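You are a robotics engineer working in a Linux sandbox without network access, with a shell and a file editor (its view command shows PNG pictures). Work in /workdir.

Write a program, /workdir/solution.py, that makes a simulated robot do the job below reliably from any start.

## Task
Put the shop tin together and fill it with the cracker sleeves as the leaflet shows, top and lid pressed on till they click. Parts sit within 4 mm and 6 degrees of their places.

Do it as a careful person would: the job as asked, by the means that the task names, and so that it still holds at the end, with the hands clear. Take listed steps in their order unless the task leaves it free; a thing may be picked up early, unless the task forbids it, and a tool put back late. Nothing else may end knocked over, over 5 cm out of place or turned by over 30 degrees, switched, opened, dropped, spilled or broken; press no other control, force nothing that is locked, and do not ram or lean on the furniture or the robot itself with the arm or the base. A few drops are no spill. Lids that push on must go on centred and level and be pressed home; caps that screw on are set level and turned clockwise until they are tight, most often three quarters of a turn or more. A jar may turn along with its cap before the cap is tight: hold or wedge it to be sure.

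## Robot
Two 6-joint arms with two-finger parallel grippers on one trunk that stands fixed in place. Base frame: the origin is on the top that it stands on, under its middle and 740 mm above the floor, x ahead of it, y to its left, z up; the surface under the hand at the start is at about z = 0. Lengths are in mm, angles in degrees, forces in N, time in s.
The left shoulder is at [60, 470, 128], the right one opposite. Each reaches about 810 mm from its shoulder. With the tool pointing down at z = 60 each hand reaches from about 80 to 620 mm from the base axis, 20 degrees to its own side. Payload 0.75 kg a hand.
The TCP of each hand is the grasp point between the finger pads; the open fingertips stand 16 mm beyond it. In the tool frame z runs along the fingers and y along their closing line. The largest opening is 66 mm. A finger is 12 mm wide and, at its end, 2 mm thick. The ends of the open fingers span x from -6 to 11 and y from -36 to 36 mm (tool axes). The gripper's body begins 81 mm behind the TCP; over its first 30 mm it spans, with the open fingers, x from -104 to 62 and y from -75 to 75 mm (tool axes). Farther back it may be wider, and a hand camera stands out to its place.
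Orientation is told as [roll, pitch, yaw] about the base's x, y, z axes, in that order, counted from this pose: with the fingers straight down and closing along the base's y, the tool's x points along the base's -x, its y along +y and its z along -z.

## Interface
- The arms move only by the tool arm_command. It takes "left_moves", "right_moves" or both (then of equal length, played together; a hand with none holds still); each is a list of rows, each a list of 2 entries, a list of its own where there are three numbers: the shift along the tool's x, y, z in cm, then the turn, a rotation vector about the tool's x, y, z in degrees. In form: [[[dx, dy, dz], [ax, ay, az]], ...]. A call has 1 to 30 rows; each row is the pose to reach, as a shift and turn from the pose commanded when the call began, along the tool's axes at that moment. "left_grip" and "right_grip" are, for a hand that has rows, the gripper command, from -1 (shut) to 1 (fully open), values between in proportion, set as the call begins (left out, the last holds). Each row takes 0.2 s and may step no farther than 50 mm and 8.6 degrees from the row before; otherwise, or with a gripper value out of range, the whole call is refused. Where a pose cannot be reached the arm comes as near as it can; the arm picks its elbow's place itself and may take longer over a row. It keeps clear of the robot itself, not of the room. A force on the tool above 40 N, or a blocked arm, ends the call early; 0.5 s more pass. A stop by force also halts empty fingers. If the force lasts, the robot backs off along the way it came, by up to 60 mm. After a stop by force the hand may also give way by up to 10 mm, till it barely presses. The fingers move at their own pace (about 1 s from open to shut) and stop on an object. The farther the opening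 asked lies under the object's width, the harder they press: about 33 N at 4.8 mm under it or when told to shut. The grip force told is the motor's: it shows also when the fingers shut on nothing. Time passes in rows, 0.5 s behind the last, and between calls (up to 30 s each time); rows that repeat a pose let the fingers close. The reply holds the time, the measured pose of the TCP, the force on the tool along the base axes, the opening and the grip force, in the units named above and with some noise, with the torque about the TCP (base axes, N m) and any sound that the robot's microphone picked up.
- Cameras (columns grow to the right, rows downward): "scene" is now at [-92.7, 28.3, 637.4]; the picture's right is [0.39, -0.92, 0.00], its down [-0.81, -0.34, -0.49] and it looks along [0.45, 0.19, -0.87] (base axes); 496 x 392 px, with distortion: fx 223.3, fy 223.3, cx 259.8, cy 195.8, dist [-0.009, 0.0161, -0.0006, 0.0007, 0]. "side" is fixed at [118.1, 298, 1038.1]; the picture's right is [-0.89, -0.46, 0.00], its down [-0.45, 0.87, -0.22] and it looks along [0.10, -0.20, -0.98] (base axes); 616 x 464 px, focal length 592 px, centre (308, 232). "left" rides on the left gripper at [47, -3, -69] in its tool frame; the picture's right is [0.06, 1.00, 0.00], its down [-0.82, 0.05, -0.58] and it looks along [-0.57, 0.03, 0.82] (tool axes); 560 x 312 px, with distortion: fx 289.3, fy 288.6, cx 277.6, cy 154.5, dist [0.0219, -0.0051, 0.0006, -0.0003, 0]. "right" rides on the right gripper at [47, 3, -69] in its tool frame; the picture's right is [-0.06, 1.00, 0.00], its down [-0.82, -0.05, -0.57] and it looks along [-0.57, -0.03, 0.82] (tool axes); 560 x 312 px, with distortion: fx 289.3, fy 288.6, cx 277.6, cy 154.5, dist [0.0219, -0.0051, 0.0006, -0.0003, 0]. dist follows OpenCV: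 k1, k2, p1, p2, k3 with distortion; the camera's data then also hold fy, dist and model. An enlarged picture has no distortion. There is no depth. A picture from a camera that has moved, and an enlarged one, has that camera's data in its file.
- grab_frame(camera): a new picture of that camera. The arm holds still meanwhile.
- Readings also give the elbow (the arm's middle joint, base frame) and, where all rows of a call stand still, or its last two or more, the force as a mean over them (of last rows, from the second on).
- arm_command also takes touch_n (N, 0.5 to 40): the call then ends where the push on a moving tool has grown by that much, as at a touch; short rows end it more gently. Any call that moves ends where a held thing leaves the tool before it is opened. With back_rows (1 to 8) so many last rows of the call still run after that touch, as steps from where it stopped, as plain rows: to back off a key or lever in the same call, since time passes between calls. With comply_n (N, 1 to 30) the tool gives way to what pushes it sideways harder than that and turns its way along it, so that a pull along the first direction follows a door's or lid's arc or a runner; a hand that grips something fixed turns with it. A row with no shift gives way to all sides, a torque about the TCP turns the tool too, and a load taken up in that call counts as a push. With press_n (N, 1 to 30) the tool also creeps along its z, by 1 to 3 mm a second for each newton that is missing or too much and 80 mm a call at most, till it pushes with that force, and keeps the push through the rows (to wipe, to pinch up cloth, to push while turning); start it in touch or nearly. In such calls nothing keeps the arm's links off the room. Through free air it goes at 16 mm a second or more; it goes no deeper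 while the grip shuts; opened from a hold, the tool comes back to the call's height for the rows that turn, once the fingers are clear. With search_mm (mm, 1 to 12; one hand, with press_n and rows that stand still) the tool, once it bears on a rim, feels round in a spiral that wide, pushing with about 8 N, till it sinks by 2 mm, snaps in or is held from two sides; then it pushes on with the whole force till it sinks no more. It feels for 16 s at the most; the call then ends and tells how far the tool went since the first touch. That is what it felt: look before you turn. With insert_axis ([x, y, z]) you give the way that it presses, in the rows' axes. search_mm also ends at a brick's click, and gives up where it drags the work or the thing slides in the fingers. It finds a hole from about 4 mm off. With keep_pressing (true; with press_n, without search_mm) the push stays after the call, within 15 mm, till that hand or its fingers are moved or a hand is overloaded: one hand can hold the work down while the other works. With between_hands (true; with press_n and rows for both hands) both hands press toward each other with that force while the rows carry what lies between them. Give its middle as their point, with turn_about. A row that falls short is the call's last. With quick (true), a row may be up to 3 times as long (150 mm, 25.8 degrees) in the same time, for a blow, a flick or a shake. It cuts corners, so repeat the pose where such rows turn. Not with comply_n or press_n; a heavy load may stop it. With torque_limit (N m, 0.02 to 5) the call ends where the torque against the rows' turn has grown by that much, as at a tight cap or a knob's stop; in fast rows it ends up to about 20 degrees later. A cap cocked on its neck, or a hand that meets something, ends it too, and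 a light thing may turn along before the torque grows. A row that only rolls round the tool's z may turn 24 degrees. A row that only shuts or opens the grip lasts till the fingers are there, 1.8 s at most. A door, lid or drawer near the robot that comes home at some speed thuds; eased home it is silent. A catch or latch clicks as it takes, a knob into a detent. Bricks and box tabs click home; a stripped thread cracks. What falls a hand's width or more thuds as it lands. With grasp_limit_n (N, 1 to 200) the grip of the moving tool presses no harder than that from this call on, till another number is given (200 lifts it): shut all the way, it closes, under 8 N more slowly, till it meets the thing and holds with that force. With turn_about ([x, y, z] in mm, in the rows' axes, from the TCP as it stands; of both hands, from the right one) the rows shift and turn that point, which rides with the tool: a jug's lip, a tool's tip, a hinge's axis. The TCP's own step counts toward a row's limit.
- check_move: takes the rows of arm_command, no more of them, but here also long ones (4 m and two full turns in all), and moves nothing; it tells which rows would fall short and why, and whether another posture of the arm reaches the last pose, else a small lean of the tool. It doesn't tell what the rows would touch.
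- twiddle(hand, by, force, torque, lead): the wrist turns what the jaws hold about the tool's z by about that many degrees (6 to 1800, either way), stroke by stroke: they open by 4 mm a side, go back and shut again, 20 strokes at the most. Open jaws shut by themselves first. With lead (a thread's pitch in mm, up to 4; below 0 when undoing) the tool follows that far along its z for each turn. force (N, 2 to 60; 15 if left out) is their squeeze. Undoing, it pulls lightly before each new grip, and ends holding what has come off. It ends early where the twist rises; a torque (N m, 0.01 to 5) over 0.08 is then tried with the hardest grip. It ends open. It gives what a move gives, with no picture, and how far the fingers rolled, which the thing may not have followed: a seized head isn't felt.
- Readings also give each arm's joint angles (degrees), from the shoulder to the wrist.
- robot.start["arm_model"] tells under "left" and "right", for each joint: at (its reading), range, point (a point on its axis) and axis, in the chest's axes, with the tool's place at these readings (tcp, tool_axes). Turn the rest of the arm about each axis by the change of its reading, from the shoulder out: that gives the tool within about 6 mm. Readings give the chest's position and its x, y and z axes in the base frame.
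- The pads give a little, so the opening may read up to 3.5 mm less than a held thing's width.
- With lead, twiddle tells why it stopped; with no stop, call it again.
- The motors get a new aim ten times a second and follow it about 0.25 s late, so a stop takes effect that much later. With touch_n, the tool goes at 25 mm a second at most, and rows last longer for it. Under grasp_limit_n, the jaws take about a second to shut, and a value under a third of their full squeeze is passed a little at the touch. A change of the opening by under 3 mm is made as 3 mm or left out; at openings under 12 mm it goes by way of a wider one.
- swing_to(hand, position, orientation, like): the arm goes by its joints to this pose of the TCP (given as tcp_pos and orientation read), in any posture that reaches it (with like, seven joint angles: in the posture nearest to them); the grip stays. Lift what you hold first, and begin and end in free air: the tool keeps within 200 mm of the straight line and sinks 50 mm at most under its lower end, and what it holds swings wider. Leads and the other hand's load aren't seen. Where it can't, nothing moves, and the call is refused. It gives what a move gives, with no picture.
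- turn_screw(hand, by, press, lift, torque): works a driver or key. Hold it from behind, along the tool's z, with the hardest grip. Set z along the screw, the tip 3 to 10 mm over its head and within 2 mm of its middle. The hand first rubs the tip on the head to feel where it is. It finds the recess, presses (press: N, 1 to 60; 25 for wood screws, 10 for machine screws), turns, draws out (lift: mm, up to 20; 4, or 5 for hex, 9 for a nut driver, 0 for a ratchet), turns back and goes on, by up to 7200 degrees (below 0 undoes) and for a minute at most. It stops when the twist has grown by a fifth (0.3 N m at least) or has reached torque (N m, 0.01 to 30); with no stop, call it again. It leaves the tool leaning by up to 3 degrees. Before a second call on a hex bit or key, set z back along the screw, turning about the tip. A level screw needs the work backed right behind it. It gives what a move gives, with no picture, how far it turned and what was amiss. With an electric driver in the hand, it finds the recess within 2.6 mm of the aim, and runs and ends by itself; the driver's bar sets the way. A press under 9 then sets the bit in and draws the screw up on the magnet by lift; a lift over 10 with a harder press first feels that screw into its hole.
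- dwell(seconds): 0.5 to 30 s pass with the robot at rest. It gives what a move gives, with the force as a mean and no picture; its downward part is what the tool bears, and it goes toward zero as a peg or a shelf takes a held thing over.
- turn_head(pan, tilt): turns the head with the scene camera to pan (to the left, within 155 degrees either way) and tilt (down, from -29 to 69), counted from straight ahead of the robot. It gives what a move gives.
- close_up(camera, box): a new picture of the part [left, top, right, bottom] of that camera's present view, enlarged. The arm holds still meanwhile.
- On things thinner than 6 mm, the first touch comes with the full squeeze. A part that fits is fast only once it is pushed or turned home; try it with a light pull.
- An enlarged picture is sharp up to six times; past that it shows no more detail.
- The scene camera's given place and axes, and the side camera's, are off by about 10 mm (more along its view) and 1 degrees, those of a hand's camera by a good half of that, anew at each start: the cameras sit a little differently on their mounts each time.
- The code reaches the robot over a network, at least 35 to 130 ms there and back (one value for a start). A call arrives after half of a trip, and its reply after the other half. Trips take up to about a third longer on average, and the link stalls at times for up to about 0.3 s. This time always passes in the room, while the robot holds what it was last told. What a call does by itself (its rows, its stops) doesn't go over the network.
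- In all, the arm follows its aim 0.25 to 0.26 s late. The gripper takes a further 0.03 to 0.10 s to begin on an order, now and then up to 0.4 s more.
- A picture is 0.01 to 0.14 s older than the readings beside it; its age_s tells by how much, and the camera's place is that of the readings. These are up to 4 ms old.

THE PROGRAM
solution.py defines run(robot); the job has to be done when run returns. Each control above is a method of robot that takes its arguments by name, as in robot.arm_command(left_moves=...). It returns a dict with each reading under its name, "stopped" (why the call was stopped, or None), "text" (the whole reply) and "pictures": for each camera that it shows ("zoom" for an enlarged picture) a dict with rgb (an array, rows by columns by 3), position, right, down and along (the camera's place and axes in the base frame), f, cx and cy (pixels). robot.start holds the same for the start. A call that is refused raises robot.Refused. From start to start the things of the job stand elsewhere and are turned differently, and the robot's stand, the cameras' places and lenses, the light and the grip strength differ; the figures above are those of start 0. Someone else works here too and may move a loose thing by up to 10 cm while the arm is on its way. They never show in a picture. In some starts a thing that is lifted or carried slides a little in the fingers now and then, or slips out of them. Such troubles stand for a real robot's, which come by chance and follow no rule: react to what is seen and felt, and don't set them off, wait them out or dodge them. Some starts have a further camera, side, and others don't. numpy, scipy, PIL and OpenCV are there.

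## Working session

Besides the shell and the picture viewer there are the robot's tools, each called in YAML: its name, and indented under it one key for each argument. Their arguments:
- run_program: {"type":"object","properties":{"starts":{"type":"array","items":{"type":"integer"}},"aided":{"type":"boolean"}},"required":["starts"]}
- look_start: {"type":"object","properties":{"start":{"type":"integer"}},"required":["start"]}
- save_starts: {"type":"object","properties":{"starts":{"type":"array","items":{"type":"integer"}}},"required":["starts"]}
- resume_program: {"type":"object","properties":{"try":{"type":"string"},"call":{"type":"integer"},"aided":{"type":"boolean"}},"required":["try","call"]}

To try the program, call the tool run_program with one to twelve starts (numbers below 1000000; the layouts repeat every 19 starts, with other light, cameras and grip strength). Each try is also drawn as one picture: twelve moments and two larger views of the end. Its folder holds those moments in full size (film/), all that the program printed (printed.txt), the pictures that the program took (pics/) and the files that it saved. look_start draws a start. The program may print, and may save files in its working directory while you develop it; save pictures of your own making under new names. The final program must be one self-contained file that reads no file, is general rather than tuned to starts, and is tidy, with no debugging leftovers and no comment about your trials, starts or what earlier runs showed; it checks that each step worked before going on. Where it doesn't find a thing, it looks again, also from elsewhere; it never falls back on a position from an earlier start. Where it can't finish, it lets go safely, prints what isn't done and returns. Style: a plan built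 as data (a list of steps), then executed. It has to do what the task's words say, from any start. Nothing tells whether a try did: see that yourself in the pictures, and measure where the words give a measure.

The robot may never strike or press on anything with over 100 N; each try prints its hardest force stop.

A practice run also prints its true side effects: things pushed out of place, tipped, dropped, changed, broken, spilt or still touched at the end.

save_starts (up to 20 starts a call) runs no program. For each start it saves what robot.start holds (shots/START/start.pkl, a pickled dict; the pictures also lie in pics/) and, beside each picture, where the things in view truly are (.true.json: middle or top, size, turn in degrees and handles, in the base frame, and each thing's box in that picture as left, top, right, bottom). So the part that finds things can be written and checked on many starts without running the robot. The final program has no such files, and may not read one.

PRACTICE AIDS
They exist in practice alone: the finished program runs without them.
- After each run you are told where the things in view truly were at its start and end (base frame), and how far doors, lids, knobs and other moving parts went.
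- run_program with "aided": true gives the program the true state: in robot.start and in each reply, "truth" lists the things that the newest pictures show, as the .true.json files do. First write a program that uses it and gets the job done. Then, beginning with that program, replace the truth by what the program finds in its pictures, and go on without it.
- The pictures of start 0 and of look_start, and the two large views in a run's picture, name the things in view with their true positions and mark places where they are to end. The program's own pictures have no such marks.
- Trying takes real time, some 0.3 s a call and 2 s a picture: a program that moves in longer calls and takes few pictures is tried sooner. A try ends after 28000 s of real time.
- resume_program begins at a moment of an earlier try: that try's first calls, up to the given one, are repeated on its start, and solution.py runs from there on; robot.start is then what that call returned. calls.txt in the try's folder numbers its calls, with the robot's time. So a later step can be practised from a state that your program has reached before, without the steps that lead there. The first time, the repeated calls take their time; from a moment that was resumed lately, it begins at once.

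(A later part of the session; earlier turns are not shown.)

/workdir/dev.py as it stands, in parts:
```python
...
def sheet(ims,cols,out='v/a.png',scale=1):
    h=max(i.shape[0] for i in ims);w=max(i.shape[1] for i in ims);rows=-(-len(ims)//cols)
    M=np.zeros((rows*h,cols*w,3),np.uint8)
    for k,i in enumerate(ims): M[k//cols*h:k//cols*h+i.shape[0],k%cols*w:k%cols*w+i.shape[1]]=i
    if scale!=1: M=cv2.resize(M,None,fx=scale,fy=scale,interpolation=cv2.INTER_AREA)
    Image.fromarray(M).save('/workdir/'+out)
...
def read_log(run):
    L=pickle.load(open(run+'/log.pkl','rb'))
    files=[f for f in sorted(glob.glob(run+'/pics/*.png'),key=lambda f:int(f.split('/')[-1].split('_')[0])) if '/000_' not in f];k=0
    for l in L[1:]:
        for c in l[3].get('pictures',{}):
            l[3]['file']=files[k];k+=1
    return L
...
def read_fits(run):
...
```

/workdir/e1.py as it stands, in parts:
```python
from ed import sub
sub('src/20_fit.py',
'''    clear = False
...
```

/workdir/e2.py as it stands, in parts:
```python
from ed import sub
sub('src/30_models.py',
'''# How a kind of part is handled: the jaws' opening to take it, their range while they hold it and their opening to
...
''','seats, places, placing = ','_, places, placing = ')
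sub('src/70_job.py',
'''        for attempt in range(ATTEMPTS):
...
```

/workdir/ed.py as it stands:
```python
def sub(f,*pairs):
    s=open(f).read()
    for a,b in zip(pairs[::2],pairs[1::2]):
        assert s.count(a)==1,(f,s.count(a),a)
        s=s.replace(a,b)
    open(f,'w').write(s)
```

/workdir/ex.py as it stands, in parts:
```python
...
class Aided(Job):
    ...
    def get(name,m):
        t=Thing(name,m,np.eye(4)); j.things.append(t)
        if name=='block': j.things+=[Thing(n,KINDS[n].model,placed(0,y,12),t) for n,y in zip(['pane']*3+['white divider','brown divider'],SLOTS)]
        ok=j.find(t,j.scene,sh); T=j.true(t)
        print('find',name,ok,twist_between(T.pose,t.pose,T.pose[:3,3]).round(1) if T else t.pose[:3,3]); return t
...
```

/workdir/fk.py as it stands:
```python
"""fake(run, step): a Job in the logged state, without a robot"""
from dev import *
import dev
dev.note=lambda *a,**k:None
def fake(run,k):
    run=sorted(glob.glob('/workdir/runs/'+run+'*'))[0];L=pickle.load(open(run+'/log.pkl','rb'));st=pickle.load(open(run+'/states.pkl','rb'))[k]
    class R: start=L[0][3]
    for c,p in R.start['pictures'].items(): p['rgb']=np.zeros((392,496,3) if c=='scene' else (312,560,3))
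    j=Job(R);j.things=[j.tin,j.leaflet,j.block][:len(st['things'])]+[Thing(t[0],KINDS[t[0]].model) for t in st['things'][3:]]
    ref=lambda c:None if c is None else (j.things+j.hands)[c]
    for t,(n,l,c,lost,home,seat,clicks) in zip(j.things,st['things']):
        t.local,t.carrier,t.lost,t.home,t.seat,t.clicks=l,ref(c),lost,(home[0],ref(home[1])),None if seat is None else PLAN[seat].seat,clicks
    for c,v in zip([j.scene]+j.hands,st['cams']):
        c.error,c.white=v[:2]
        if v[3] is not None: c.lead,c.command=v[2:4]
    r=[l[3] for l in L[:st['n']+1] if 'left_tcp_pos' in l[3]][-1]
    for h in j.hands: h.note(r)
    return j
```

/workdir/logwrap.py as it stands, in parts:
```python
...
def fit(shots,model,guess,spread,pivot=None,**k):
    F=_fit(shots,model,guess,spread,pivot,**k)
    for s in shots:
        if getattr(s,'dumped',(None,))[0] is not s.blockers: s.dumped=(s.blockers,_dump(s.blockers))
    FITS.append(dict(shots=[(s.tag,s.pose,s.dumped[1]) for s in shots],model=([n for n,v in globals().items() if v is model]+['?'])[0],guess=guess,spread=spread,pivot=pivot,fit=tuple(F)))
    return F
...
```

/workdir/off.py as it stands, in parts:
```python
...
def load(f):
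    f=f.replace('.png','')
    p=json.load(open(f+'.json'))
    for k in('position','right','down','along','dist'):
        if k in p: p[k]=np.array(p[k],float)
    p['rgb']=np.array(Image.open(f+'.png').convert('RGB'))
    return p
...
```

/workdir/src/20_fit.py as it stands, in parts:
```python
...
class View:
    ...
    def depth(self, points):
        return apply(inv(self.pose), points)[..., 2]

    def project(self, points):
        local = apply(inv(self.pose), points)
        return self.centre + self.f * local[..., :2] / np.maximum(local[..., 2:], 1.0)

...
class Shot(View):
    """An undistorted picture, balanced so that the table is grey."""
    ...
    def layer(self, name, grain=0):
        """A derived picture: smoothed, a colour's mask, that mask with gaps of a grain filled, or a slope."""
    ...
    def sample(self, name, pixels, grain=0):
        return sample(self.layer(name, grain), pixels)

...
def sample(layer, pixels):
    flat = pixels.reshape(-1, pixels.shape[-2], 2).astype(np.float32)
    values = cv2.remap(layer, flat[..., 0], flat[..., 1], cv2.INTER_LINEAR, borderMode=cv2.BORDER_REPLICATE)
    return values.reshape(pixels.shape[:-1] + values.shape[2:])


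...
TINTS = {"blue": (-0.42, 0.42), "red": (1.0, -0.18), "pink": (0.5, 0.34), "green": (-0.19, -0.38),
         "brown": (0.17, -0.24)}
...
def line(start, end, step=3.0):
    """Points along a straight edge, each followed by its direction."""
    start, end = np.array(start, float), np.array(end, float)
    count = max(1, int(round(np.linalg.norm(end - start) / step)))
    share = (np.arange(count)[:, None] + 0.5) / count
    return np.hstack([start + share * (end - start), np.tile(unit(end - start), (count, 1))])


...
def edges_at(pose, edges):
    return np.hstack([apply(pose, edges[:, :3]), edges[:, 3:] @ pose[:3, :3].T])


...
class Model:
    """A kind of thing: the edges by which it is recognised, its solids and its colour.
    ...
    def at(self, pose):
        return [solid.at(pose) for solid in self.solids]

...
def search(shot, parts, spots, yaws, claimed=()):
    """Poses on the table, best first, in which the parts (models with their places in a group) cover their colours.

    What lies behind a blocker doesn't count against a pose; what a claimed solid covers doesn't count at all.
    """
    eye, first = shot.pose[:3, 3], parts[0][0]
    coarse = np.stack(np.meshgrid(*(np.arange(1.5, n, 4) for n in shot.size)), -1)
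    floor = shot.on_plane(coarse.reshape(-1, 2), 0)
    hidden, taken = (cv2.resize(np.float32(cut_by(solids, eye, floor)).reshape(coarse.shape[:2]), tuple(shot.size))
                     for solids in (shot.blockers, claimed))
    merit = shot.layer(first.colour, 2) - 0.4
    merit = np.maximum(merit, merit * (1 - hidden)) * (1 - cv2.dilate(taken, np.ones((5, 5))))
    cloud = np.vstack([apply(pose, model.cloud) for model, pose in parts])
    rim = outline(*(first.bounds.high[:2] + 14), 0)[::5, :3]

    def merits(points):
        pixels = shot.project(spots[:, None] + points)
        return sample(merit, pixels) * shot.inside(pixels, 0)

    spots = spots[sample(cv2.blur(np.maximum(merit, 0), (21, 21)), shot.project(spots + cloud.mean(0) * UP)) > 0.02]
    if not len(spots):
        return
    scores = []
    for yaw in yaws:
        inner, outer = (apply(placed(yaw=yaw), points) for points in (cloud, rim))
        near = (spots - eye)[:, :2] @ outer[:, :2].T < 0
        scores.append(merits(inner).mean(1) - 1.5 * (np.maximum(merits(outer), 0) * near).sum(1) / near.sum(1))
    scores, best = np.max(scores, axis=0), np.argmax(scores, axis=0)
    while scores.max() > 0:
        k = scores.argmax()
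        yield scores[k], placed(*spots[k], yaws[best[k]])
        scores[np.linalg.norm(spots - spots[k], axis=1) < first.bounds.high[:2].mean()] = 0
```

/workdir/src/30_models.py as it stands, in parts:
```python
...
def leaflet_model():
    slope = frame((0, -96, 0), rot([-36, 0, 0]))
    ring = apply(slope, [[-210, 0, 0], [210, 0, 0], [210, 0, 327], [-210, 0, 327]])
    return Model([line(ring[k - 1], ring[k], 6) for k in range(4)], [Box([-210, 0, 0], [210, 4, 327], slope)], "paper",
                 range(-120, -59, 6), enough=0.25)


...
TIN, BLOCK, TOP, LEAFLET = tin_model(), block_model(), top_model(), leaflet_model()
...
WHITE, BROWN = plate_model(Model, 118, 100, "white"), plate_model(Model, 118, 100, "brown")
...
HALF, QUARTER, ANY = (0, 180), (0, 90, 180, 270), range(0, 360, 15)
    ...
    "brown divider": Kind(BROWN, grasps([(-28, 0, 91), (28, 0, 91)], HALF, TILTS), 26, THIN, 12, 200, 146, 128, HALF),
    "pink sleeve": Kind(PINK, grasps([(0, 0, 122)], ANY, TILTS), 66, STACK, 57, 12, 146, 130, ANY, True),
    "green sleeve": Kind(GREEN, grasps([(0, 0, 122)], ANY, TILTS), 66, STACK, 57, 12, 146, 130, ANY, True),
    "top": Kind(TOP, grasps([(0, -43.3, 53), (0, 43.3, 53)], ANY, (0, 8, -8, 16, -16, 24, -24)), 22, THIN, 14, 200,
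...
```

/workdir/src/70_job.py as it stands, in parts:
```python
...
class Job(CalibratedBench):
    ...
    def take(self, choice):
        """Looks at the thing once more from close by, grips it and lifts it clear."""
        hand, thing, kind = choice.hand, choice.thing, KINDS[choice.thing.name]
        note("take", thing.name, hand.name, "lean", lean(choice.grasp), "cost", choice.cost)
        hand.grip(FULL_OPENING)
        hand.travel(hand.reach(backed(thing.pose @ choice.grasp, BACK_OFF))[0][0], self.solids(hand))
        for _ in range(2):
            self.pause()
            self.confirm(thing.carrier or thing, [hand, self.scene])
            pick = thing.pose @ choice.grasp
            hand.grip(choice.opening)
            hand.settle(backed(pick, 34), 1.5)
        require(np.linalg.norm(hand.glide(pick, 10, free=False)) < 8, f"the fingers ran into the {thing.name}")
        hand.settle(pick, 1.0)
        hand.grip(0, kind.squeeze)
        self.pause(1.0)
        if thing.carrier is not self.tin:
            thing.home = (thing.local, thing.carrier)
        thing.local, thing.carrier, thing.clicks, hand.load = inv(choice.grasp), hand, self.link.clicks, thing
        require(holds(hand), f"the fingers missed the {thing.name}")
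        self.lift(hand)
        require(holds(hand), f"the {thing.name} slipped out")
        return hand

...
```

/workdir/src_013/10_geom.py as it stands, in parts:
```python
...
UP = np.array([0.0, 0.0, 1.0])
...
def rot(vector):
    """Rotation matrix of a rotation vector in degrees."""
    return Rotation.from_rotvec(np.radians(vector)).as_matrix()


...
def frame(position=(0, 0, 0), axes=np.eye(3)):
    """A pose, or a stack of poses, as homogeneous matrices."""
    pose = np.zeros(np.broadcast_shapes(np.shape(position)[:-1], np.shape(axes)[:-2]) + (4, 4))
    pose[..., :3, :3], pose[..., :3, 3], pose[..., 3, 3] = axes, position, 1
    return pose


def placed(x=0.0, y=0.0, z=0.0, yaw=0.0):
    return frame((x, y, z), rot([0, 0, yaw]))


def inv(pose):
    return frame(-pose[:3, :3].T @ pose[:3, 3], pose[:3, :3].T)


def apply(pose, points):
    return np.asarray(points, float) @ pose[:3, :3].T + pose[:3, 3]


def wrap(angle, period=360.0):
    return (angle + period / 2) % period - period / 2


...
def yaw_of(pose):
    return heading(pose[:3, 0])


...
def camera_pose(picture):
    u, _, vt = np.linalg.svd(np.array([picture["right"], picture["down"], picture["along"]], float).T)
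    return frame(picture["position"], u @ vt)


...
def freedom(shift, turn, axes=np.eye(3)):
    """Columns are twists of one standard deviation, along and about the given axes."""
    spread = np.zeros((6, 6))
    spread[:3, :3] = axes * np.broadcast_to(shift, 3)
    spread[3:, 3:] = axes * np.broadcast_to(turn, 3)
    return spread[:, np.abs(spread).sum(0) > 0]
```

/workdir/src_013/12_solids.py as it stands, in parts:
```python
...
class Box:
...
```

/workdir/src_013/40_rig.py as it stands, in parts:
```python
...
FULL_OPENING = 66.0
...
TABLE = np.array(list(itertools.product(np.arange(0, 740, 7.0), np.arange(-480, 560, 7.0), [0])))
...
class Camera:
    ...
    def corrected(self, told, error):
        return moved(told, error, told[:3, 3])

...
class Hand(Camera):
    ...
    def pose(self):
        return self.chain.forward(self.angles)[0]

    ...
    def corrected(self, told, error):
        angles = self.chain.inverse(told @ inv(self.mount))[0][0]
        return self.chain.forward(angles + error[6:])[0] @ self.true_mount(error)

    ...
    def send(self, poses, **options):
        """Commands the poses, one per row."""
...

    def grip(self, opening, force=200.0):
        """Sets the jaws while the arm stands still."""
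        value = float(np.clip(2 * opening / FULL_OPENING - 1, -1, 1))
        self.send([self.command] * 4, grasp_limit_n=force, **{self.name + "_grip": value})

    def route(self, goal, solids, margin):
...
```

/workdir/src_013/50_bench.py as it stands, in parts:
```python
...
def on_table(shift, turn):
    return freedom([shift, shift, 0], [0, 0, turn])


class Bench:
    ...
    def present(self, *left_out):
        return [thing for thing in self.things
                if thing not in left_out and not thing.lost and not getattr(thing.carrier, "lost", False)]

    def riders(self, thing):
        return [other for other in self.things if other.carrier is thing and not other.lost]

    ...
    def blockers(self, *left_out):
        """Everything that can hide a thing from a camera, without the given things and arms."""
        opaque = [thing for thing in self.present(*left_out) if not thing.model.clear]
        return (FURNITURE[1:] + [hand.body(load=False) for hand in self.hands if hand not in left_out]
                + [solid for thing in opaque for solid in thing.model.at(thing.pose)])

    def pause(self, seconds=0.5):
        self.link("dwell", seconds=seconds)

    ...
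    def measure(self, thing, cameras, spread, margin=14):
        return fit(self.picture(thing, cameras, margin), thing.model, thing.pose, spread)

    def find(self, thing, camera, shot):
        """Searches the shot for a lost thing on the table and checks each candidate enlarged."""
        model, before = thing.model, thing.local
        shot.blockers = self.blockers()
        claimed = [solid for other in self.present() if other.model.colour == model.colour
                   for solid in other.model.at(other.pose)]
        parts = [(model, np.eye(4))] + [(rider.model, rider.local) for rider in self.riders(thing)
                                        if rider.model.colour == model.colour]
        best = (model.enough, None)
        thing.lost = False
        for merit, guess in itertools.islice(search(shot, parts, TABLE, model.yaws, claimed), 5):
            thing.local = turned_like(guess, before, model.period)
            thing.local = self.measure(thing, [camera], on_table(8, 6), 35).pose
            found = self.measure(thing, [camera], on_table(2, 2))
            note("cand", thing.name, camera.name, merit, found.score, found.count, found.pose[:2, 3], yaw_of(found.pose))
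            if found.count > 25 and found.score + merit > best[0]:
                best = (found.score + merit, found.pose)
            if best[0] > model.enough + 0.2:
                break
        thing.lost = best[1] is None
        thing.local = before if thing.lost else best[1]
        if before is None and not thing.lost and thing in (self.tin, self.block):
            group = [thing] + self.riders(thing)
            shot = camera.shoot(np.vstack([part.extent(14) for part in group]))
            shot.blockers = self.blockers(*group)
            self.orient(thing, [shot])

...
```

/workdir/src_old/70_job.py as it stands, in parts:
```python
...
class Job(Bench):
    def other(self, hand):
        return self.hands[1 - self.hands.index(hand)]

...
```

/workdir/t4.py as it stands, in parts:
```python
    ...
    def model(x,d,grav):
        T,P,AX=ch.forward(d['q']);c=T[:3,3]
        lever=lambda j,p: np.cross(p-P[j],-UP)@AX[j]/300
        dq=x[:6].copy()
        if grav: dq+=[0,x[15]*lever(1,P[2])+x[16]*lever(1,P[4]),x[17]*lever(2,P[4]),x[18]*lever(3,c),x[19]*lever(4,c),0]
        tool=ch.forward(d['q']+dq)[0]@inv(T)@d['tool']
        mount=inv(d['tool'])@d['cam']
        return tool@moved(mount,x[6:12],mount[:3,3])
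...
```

View /workdir/v/a.png

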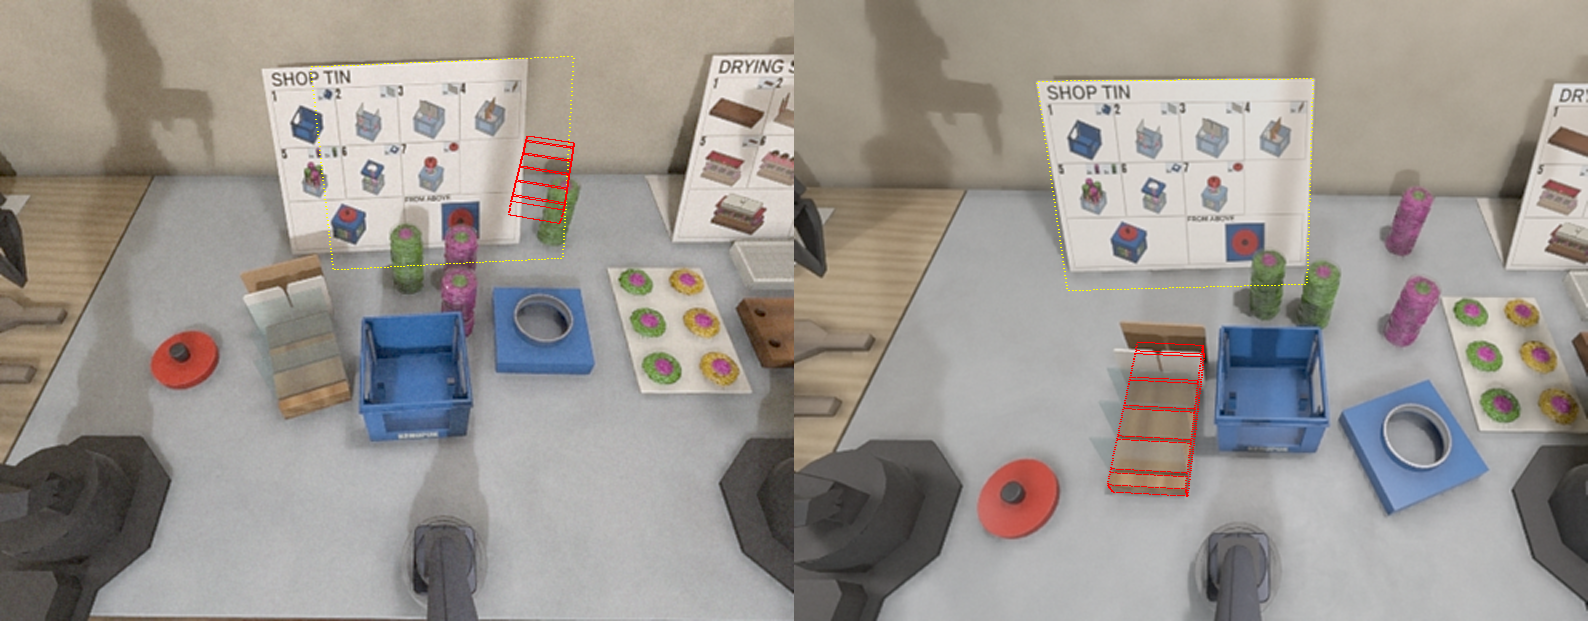

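```bash
cd /workdir && cat > ov.py <<'E'
"""overviews at take_stock, with the truth mapped into the program's frame"""
from fk import *
def overviews(*pre):
    for run in sorted(sum((glob.glob('runs/'+p+'*') for p in pre),[])):
        S=pickle.load(open(run+'/states.pkl','rb'))
        if 2 not in S: continue
        L=read_log(run);j=fake(run[5:],2);st=S[2];l=[l for l in L[st['n']+1:] if 'file' in l[3]][0];p=load(l[3]['file'])
        sh=Shot(p,j.scene.corrected(camera_pose(p),j.scene.error),j.scene.white,j.blockers(j.leaflet))
        tr={}
        for x in L[:l[0]+60]:
            for t in x[3].get('truth',[]): tr.setdefault(t['name'],t)
        t=tr['blue shop tin'];M=j.tin.pose@placed(yaw=90*round(wrap(t['yaw']-yaw_of(j.tin.pose))/90))@inv(placed(*t['centre'][:2],0,t['yaw']))
        yield run[5:],j,sh,{n:M@placed(*t['centre'][:2],0,t['yaw']) for n,t in tr.items()}
if __name__=='__main__':
    ims=[];O=list(overviews('013','014'))
    for name,j,sh,T in O:
        ims.append((255*np.dstack([sh.layer('paper',2),sh.layer('brown',2),0*sh.layer('brown')])).astype('u1'))
    sheet(ims,3)
    for sl,ln,y0,z0 in [(27,297,-96,0),(22,286,-96,0),(32,312,-96,0),(36,327,-96,0),(20,282,-96,0),(25,292,-96,0),(30,297,-96,8)]:
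        slope = frame((0, y0, z0), rot([-sl, 0, 0]));ring = apply(slope, [[-210, 0, 0], [210, 0, 0], [210, 0, ln], [-210, 0, ln]])
        m=Model([line(ring[k - 1], ring[k], 6) for k in range(4)], [Box([-210, 0, 0], [210, 4, ln], slope)], "paper")
        R=[(fit([sh],m,T['tin leaflet'],on_table(12,2)),T['tin leaflet']) for n,j,sh,T in O]
        print(sl,ln,np.round([f.score for f,t in R],2),np.median([(inv(t)@f.pose)[:2,3] for f,t in R],0).round())
E
python ov.py
```

```text
Traceback (most recent call last):
  File "/workdir/ov.py", line 22, in <module>
    R=[(fit([sh],m,T['tin leaflet'],on_table(12,2)),T['tin leaflet']) for n,j,sh,T in O]
                   ~^^^^^^^^^^^^^^^
KeyError: 'tin leaflet'
```

```bash
cd /workdir && sed -i 's/for x in L\[:l\[0\]+60\]:/for x in L:/' ov.py && python ov.py
```

```text
27 297 [0.49 0.58 0.46 0.44 0.49 0.51 0.53 0.49 0.57] [ 2. 19.]
22 286 [0.4  0.41 0.37 0.22 0.37 0.36 0.23 0.4  0.39] [ 2. 43.]
32 312 [0.63 0.66 0.62 0.54 0.56 0.65 0.63 0.54 0.58] [  1. -12.]
36 327 [0.41 0.43 0.4  0.39 0.41 0.39 0.43 0.47 0.48] [ -1. -38.]
20 282 [0.22 0.18 0.19 0.23 0.37 0.22 0.27 0.2  0.39] [-1.  7.]
25 292 [0.49 0.46 0.42 0.37 0.43 0.4  0.42 0.42 0.49] [ 3. 30.]
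30 297 [0.66 0.67 0.67 0.45 0.6  0.64 0.57 0.42 0.57] [1. 3.]
```

```bash
cd /workdir && cat > e3.py <<'E'
from ed import sub
sub('src/30_models.py',
'''    slope = frame((0, -96, 0), rot([-36, 0, 0]))
    ring = apply(slope, [[-210, 0, 0], [210, 0, 0], [210, 0, 327], [-210, 0, 327]])
    return Model([line(ring[k - 1], ring[k], 6) for k in range(4)], [Box([-210, 0, 0], [210, 4, 327], slope)], "paper",
                 range(-120, -59, 6), enough=0.25)
''','''    slope = frame((0, -94, 8), rot([-30, 0, 0]))
    ring = apply(slope, [[-210, 0, 0], [210, 0, 0], [210, 0, 297], [-210, 0, 297]])
    return Model([line(ring[k - 1], ring[k], 6) for k in range(4)], [Box([-210, 0, 0], [210, 4, 297], slope)], "paper",
                 range(-120, -59, 6), enough=0.25)
''','STACK, 57, 12, 146, 130, ANY, True),\n    "green','STACK, 57, 6, 146, 130, ANY, True),\n    "green','STACK, 57, 12, 146','STACK, 57, 6, 146')
E
python e3.py && cat > ov2.py <<'E'
from ov import *
for name,j,sh,T in overviews('013','014'):
    for nm,model,parts,per in[('tin leaflet',LEAFLET,[],360),('slotted block',BLOCK,[(BROWN,placed(0,90,12))],180)]:
        t0=time.time();s=name[-1]+' '+nm[-5:]
        for merit,g in itertools.islice(search(sh,[(model,np.eye(4))]+parts,TABLE,model.yaws,[]),14):
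            f=fit([sh],model,g,on_table(25 if per==360 else 8,6));e=np.linalg.norm((f.pose-T[nm])[:2,3]);e0=np.linalg.norm((g-T[nm])[:2,3])
            s+=' %d/%d'%(100*merit,100*f.score)+('*(%d>%d,%d)'%(e0,e,wrap(yaw_of(f.pose)-yaw_of(T[nm]),per)) if e0<100 else '')
        print(s,'%.0fs'%(time.time()-t0),flush=True)
E
python ov2.py
```

```text
1 aflet 30/66*(43>1,0) 17/22 13/9 9/6 7/2 2/6 2/6 2s
1 block 34/10 33/5 32/3 31/4 30/35*(16>1,0) 30/1 26/5 23/3 23/3 21/6 21/9 21/4 21/15*(97>81,-89) 21/4 8s
2 aflet 30/69*(41>2,0) 16/22 13/15 7/9 3/21 1/9 1/2 3s
2 block 46/52*(5>1,0) 39/7 34/5 33/14*(80>79,-88) 33/3 31/4 31/4 28/6 26/3 26/15*(99>82,-89) 23/6 23/4 23/3 22/23 10s
3 aflet 34/67*(34>1,0) 19/24 11/23 8/12 5/3 3/8 3s
3 block 45/52*(8>1,0) 35/7 33/35*(77>87,0) 33/3 33/3 31/17*(93>81,89) 30/3 27/3 24/2 24/3 23/6 23/3 23/6 23/3 9s
4 aflet 26/46*(29>4,0) 9/24 5/8 1/9 1/7 2s
4 block 40/10 35/6 34/5 32/3 31/3 31/6 30/5 30/31*(18>0,0) 29/4 27/4 27/5 26/8 23/11 21/8 10s
5 aflet 30/60*(26>2,0) 11/8 7/23 6/7 5/10 0/6 2s
5 block 50/8 45/41*(10>1,0) 41/8 33/10 33/16*(94>80,89) 33/11*(88>85,-87) 32/5 28/5 28/3 28/2 28/7 27/4 26/14 25/5 9s
6 aflet 27/63*(38>0,0) 17/26*(96>83,0) 15/9 5/1 3/26 2/18 2s
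6 block 57/11 49/8 44/48*(11>1,0) 43/3 37/5 35/11 34/3 34/3 32/3 32/17*(88>82,89) 29/6 28/19*(91>81,89) 28/3 27/4 11s
7 aflet 30/57*(19>2,0) 13/24 10/17 10/5 7/9 2/5 0/2 0/8 2s
7 block 42/47*(5>2,0) 37/15 34/5 32/3 32/5 31/8*(91>86,-76) 31/3 29/5 26/12 23/3 23/3 22/5 21/4 20/5 10s
8 aflet 31/37*(37>4,1) 14/27 11/16 8/9 4/12 4/2 3/7 0/7 2s
8 block 35/15 35/42*(13>1,0) 33/3 32/6 32/6 31/2 30/3 29/17*(85>83,89) 24/19*(96>82,89) 24/5 24/7 24/4 22/5 22/4 9s
9 aflet 35/56*(18>1,0) 16/16 15/10 10/9 6/11 1/13 2s
9 block 43/51*(1>1,0) 38/6 36/6 32/35*(87>88,0) 32/4 30/2 30/9*(94>100,-87) 30/3 29/3 23/10 23/4 22/4 22/5 21/5 10s
```

View /workdir/v/a.png

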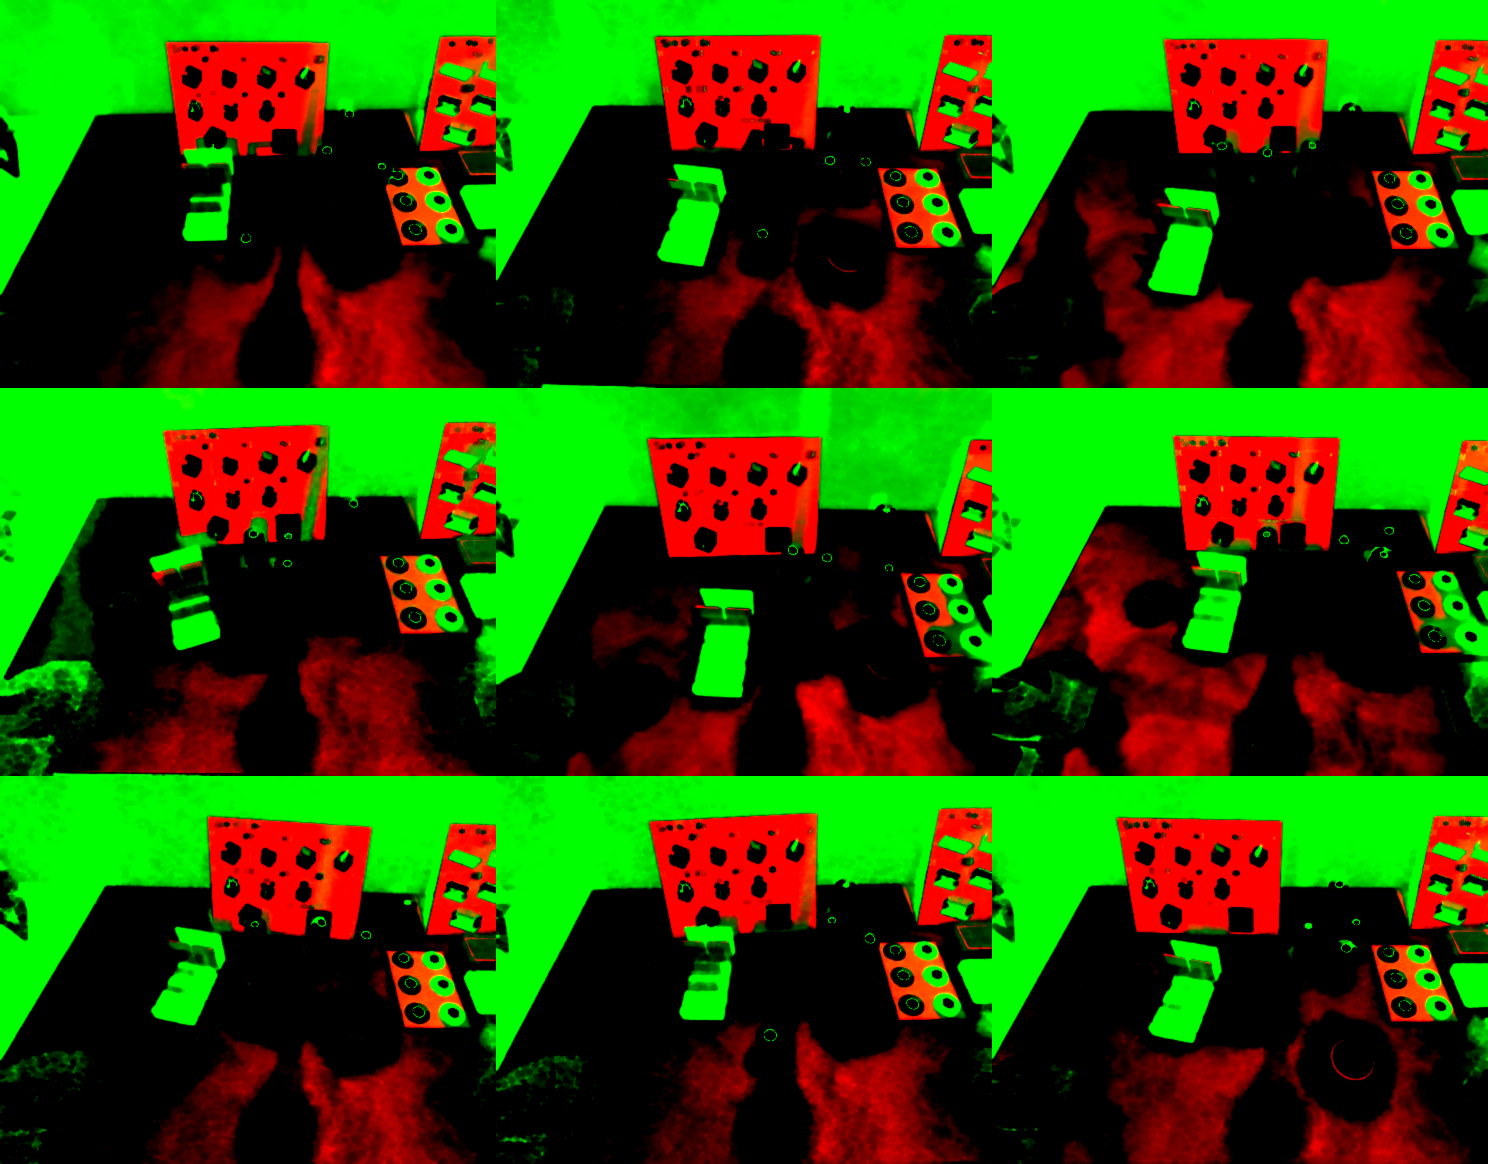

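```bash
cd /workdir && cat > e4.py <<'E'
from ed import sub
sub('src/20_fit.py',
'''    What lies behind a blocker doesn't count against a pose; what a claimed solid covers doesn't count at all.
''','''    What lies behind a blocker doesn't count against a pose; what a claimed solid covers doesn't count at all.
    The same colour far around, as of a wall, counts against it.
''',
'''    scores, best = np.max(scores, axis=0), np.argmax(scores, axis=0)
''','''    window = int(2.5 * np.linalg.norm(np.ptp(cloud, axis=0)) * shot.f / np.median(shot.depth(spots))) + 1
    around = sample(cv2.blur(shot.layer(first.colour, 2), (window, window)), shot.project(spots + cloud.mean(0) * UP))
    scores, best = np.max(scores, axis=0) - 0.6 * np.maximum(around - 0.15, 0), np.argmax(scores, axis=0)
''')
sub('src/50_bench.py',
'''TABLE, model.yaws, claimed), 5):''','''TABLE, model.yaws, claimed), 7):''',
'''            thing.local = self.measure(thing, [camera], on_table(8, 6), 35).pose
''','''            thing.local = self.measure(thing, [camera], on_table(doubt, 6), 4 * doubt).pose
''',
'''        best = (model.enough, None)
''','''        best, doubt = (model.enough, None), max(8, model.bounds.high[:2].max() / 9)
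''',
'''if found.count > 25 and found.score + merit > best[0]:''','''if found.count > 25 and found.score > model.sure and found.score + merit > best[0]:''')
sub('src/30_models.py','range(-120, -59, 6), enough=0.25)','range(-120, -59, 6), enough=0.45)')
sub('src/40_rig.py',
'''    def grip(self, opening, force=200.0):
        """Sets the jaws while the arm stands still."""
        value = float(np.clip(2 * opening / FULL_OPENING - 1, -1, 1))
        self.send([self.command] * 4, grasp_limit_n=force, **{self.name + "_grip": value})
''','''    def grip(self, opening, **options):
        """Sets the jaws while the arm stands still."""
        value = float(np.clip(2 * opening / FULL_OPENING - 1, -1, 1))
        self.send([self.command] * 4, **{self.name + "_grip": value}, **options)

    def shut(self, force):
        """Shuts the jaws with no more than the given force, and waits until they rest."""
        self.grip(0, grasp_limit_n=force)
        for _ in range(10):
            before = self.opening
            self.link("dwell", seconds=0.5)
            if before - self.opening < 0.4:
                break
''')
sub('src/70_job.py','''        hand.grip(0, kind.squeeze)
        self.pause(1.0)
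''','''        hand.shut(kind.squeeze)
''')
E
python e4.py; sed -i 's/^        t0=time.time();s=name/        t0=time.time();s=name/; s/,14):/,6):/' ov2.py; python ov2.py | cut -c1-100; grep -h "orient" runs/01[34]*/out.txt | cut -d' ' -f4- | tr '\n' ';'; echo; sed -n '/== 12/,/watch/p' runs/014_start5/out.txt | cut -c1-120; grep -h "check .* sleeve" runs/014*/out.txt | cut -d' ' -f6- | cut -c1-50
```

```text
1 aflet 29/66*(42>1,0) 15/29 7/10 6/6 5/5 5/2 2s
1 block 30/35*(16>1,0) 21/15*(97>81,-89) 19/10 17/3 16/8*(90>85,-65) 14/10 6s
2 aflet 29/69*(41>2,0) 12/22 11/15 4/9 3/21 1/9 2s
2 block 46/52*(5>1,0) 33/14*(80>79,-88) 26/15*(99>82,-89) 22/23 19/7 18/4 6s
3 aflet 33/67*(34>1,0) 15/24 8/9 5/12 3/8 2/3 2s
3 block 45/52*(8>1,0) 33/35*(77>87,0) 31/17*(93>81,89) 18/10 18/7 18/5 6s
4 aflet 26/36*(62>3,0) 9/22 0/17 0/17 2s
4 block 30/31*(18>0,0) 23/11 19/10 17/4 17/9 16/14*(97>83,-88) 8s
5 aflet 30/60*(26>2,0) 11/8 7/23 5/7 3/10 2s
5 block 45/41*(10>1,0) 33/16*(94>80,89) 33/11*(88>85,-87) 26/8 24/8 24/23 7s
6 aflet 25/63*(38>0,0) 15/26*(96>83,0) 13/9 2/26 2/1 0/18 2s
6 block 44/48*(11>1,0) 32/17*(88>82,89) 31/12 30/8 28/19*(91>81,89) 21/3 9s
7 aflet 28/57*(19>2,0) 13/24 9/5 6/17 3/9 0/2 2s
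7 block 42/47*(5>2,0) 31/8*(91>86,-76) 26/12 20/15 19/21 18/5 7s
8 aflet 30/37*(37>4,1) 10/27 10/16 5/9 4/12 3/2 2s
8 block 35/42*(13>1,0) 29/17*(85>83,89) 24/19*(96>82,89) 18/7 16/4 15/15 6s
9 aflet 35/56*(18>1,0) 15/16 9/16 8/9 6/11 1/13 2s
9 block 43/51*(1>1,0) 32/35*(87>88,0) 30/9*(94>100,-87) 20/8 17/5 17/6 8s
tin [0.68 0.65 0.62 0.58];tin [0.51 0.46 0.46 0.45];block [1 2.5];tin [0.45 0.41 0.41 0.37];tin [0.55 0.5 0.5 0.49];block [2.5 0.9];tin [0.63 0.71 0.62 0.61];tin [0.48 0.44 0.43 0.43];block [2.7 1];tin [0.57 0.58 0.58 0.67];tin [0.53 0.47 0.48 0.48];block [0.13 0.12];tin [0.54 0.54 0.5 0.62];tin [0.46 0.41 0.43 0.42];block [0.8 2.5];tin [0.61 0.62 0.6 0.71];tin [0.54 0.48 0.48 0.48];block [0.9 2.5];tin [0.61 0.64 0.6 0.57];tin [0.56 0.51 0.51 0.51];block [2.6 0.9];tin [0.63 0.62 0.72 0.61];tin [0.53 0.47 0.48 0.48];block [0.9 2.4];tin [0.56 0.56 0.53 0.64];tin [0.5 0.44 0.44 0.44];block [2.7 0.9];
787/1154 f231 == 12 put the top on and press it till it clicks real 1477
788/1154 f231 changed tin 0.16
790/1154 f233 cand tin scene 0.07 0.06 239 [555.4 28.5] -91.52
792/1154 f235 cand tin scene 0.07 0.02 413 [506.6 229.5] -82.87
794/1154 f237 cand tin scene 0.05 0 60 [728 297] -108
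796/1154 f239 cand tin scene 0.05 0.05 211 [552.5 168.8] -48.87
798/1154 f241 cand tin scene 0.03 0.01 484 [493.4 -28.5] -98.5
804/1164 f243 cand tin left 0.09 0.06 405 [223.7 -122.4] -116.94
806/1164 f245 cand tin left 0.08 0.13 62 [111.7 19.8] -103.27
808/1164 f247 cand tin left 0.06 0.1 8 [552.3 -25.5] -96.8
810/1164 f249 cand tin left 0.05 0.11 239 [212.1 63] -80.11
812/1164 f251 cand tin left 0.05 0.02 102 [479.3 -16.5] -124.31
819/1177 f253 cand tin right 0.13 0.05 420 [221.6 -64.5] -115.53
821/1177 f255 cand tin right 0.08 0.22 105 [84.4 -71.1] -64.49
823/1177 f257 cand tin right 0.07 0.07 43 [542.1 30.9] -76.69
825/1177 f259 cand tin right 0.04 0.01 360 [499 -30.1] -101.36
832/1189 f261 cand tin left 0.1 0.04 117 [566.4 -34.8] -88.31
834/1189 f263 cand tin left 0.08 0.08 115 [534.4 233.6] -89.32
836/1189 f265 cand tin left 0.07 0.13 69 [220.8 -12.6] -90.15
838/1189 f267 cand tin left 0.06 0.02 319 [522.6 155.7] -98
840/1189 f269 cand tin left 0.05 0 0 [658 157] -126
847/1202 f271 cand tin right 0.11 0.1 127 [233 -56.1] -77.09
849/1202 f273 cand tin right 0.1 0.02 273 [533.8 48.4] -57.06
851/1202 f275 cand tin right 0.05 0.01 421 [527.9 -20] -90.85
853/1202 f277 cand tin right 0.03 0 182 [544 225] -135.21
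855/1202 f279 cand tin right 0.02 0 0 [651 402] -117
862/1215 f281 cand tin left 0.09 0.44 400 [221.6 -40.2] -89.65
864/1215 f283 cand tin left 0.05 0.05 402 [230.2 37.1] -101.18
866/1215 f285 cand tin left 0.05 0.06 303 [283.7 -74] -124.41
868/1215 f287 cand tin left 0.04 0.05 392 [160 -56.6] -57.4
875/1229 f289 cand tin right 0.12 0.12 527 [236.3 -58.5] -112.49
877/1229 f291 cand tin right 0.01 0.03 523 [152.3 -44.1] -116.57
879/1229 f293 cand tin right 0.01 0.01 141 [496.4 178.4] -90.55
886/1240 f295 cand tin left 0.03 0.05 49 [231.4 31.2] -85.13
888/1240 f297 cand tin left 0.01 0.01 99 [520.5 -16.7] -101.69
890/1240 f299 cand tin left 0 0 0 [539 -88] -117
892/1240 f301 cand tin left 0 0 5 [525 171] -117
899/1252 f303 cand tin right 0.09 0.76 44 [223.6 -36.8] -90.08
900/1256 f303 take top right lean 0 cost 2.12
905/1264 f304 confirm top 0.03 517 [0.4 0.8 -1] T- [-61.4 15.2 0.9] tilt 0
905/1264 f304 TROUBLE the top is not where it was
916/1278 f306 cand top scene 0.24 0.56 538 [99 -225] 21.74
916/1278 f306 take top right lean 0 cost 2.03
921/1287 f307 confirm top 0.4 477 [0.48 -0.1 -0.18] T- [0 2 0.9] tilt 0
926/1292 f308 confirm top 0.41 391 [0.1 0.06 0.05] T- [-0.4 2.1 0.9] tilt 0
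941/1320 f309 confirm tin 0.47 754 [-4.1 -3.5 0.3] T- [-3.6 -3.2 0.5] tilt 0
943/1320 f312 watch top 0.45 606 [-1.2 0.8 0.8 0.2 0.4 0.9] z 145.18 open 2.8 T- [0.3 1.1 0.6] tilt 0
0.72 519 [1.2 0.1 0 0 0 0] T- [2 0 0] tilt 0
0.77 600 [-0.4 -0.2 1.7 0.7 1 0] T- [1.6 0.9 0] ti
0.8 577 [1.6 -0.8 0 0 0 0] T- [1.5 -0.5 0] tilt 0
0.68 482 [1.3 2.2 0 0 0 0] T- [2.1 3.7 0] tilt 0
0.69 629 [0.3 0 0 0 0 0] T- [-7 1.4 0] tilt 0
0.81 550 [-1.1 0.2 1.6 0 0.3 0] T- [-7.6 1.8 0] ti
0.84 579 [-0.6 0.8 0 0 0 0] T- [-7.6 2.3 0] tilt 0
0.68 640 [-1.9 0 0 0 0 0] T- [-8.3 1.8 0] tilt 0
0.8 563 [-2 1.8 2.7 1.2 -0.9 0.1] T- [4.3 0.4 0] t
0.78 601 [-0.3 2.2 0 0 0 0] T- [5.8 2.8 0] tilt 0
0.81 633 [-0.4 -0.9 0 0 0 0] T- [5.6 0.2 0] tilt 0
0.76 563 [-5.6 2.4 2.1 -0.5 1.9 0] T- [3.1 2.8 0] 
0.8 580 [-1.8 -1.3 1.8 -1.1 1.1 0] T- [5.2 0.6 0] 
0.78 563 [-0.2 1.1 0 0 0 0] T- [0.7 4.9 0] tilt 0
0.78 629 [-0.6 0 0 0 0 0] T- [0.5 3.5 0] tilt 0
0.82 612 [-0.5 -0.4 0 0 0 0] T- [0.2 3.1 0] tilt 0
0.76 612 [0.3 0.4 0 0 0 0] T- [0.7 2.6 0] tilt 0
0.7 517 [2.4 -4.6 0 0 0 0] T- [0.8 -4.1 0] tilt 0
0.8 596 [0.6 -3 2 -1.4 -1.9 0] T- [-2.5 -2.2 0] ti
0.77 562 [1.8 -0.8 0 0 0 0] T- [-1.1 -0.9 0] tilt 
0.82 587 [2.7 -0.2 0 0 0 0] T- [0.2 -1.7 0] tilt 0
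0.68 542 [-0.4 0.6 0 0 0 0] T- [-2.5 0.6 0] tilt 0
```

```bash
cd /workdir && cat > e5.py <<'E'
from ed import sub
sub('src/20_fit.py',
'''    merit = shot.layer(first.colour, 2) - 0.4
    merit = np.maximum(merit, merit * (1 - hidden)) * (1 - cv2.dilate(taken, np.ones((5, 5))))
''','''    mask = np.max([shot.layer(model.colour, 2) for model, _ in parts], axis=0)
    merit = np.maximum(mask - 0.4, (mask - 0.4) * (1 - hidden)) * (1 - cv2.dilate(taken, np.ones((5, 5))))
''','cv2.blur(shot.layer(first.colour, 2), (window, window))','cv2.blur(mask, (window, window))')
sub('src/50_bench.py',
'''        """Searches the shot for a lost thing on the table and checks each candidate enlarged."""
''','''        """Looks for a lost thing where it was last and where the shot suggests, each time enlarged."""
''',
'''        claimed = [solid for other in self.present() if other.model.colour == model.colour
                   for solid in other.model.at(other.pose)]
        parts = [(model, np.eye(4))] + [(rider.model, rider.local) for rider in self.riders(thing)
                                        if rider.model.colour == model.colour]
''','''        parts = [(model, np.eye(4))] + [(rider.model, rider.local) for rider in self.riders(thing)
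                                        if rider.model.colour in TINTS]
        claimed = [solid for other in self.present() if other.model.colour in [part.colour for part, _ in parts]
                   for solid in other.model.at(other.pose)]
        last = [] if before is None else [(0.3, placed(*before[:2, 3], 0, yaw_of(before)))]
''',
'''itertools.islice(search(shot, parts, TABLE, model.yaws, claimed), 7):''','''itertools.islice(itertools.chain(last, search(shot, parts, TABLE, model.yaws, claimed)), 7):''')
E
python e5.py; cat > ov3.py <<'E'
from fk import *
np.set_printoptions(suppress=True,precision=2,linewidth=200)
def windows():
    e=[]
    for wall in (0,1,3):
        for y in (-68,-65):
            ring=[[-44,y,24],[44,y,24],[44,y,96],[-44,y,96]];e+=[edges_at(placed(yaw=90*wall),line(ring[k-1],ring[k],4)) for k in range(4)]
    return Model(e,TIN.solids,'blue')
W=windows()
for run in sorted(glob.glob('runs/01[34]*')):
    L,F=read_fits(run);f=[f for f in F if len(f['cams'])>4][0];S=f['load']();j=fake(run[5:],2)
    print(run[-1],np.array([fit(S,W,j.tin.pose@placed(yaw=y),freedom(.5,.3)).score for y in(0,90,180,270)]),end=' ')
    for k in (9,12,13):
        St=pickle.load(open(run+'/states.pkl','rb'))
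        if k not in St: continue
        j=fake(run[5:],k);l=[l for l in L[St[k]['n']+1:] if 'file' in l[3]][0];p=load(l[3]['file']);j.tin.lost=True
        sh=Shot(p,j.scene.corrected(camera_pose(p),j.scene.error),j.scene.white,j.blockers())
        parts=[(TIN,np.eye(4))]+[(r.model,r.local) for r in j.riders(j.tin) if r.model.colour in TINTS]
        cl=[s for o in j.present() if o.model.colour in [p.colour for p,_ in parts] for s in o.model.at(o.pose)]
        print('|',*['%d(%d,%d)'%(100*m,np.linalg.norm((g-j.tin.pose)[:2,3]),wrap(yaw_of(g)-yaw_of(j.tin.pose),90)) for m,g in itertools.islice(search(sh,parts,TABLE,TIN.yaws,cl),3)],end=' ')
    print(flush=True)
E
python ov3.py
```

```text
1 [0.47 0.34 0.34 0.31] | 28(4,-4) 21(470,13) 14(472,-4) | 29(10,-4) 14(544,-40) 13(479,22) | 39(5,-4) 20(80,-4) 16(458,-4) 
2 [0.5  0.39 0.37 0.35] | 39(24,-12) 16(371,5) 13(482,23) | 43(17,14) 16(367,14) 16(487,-12) | 50(17,-3) 21(89,14) 19(476,-12) 
3 [0.42 0.33 0.3  0.3 ] | 34(22,-30) 16(649,-12) 12(404,-21) | 42(17,-3) 21(645,5) 16(586,-12) | 47(23,-3) 22(644,5) 20(583,-12) 
4 [0.43 0.31 0.31 0.34] 
5 [0.39 0.27 0.28 0.28] | 28(726,0) 19(541,-8) 18(597,-8) | 30(5,0) 28(726,0) 22(541,-8) | 33(9,0) 27(726,0) 21(541,-8) 
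6 [0.44 0.31 0.3  0.32] | 34(621,-2) 25(501,-2) 17(613,-11) | 34(616,16) 29(12,-1) 27(494,-1) | 39(8,-1) 33(616,16) 27(501,-1) 
7 [0.49 0.36 0.38 0.36] | 26(18,0) 17(589,18) 15(418,0) | 31(4,-8) 23(594,18) 20(559,18) | 42(3,-8) 25(585,18) 19(551,18) 
8 [0.47 0.3  0.34 0.35] | 16(40,35) 15(399,0) 14(117,0) | 29(11,8) 16(453,8) 15(503,8) | 40(15,8) 18(454,8) 17(393,0) 
9 [0.41 0.28 0.28 0.26] | 15(700,10) 15(413,-16) 14(496,-7) | 32(8,10) 20(488,37) 20(701,19) | 40(12,10) 21(490,37) 21(701,19) 
```

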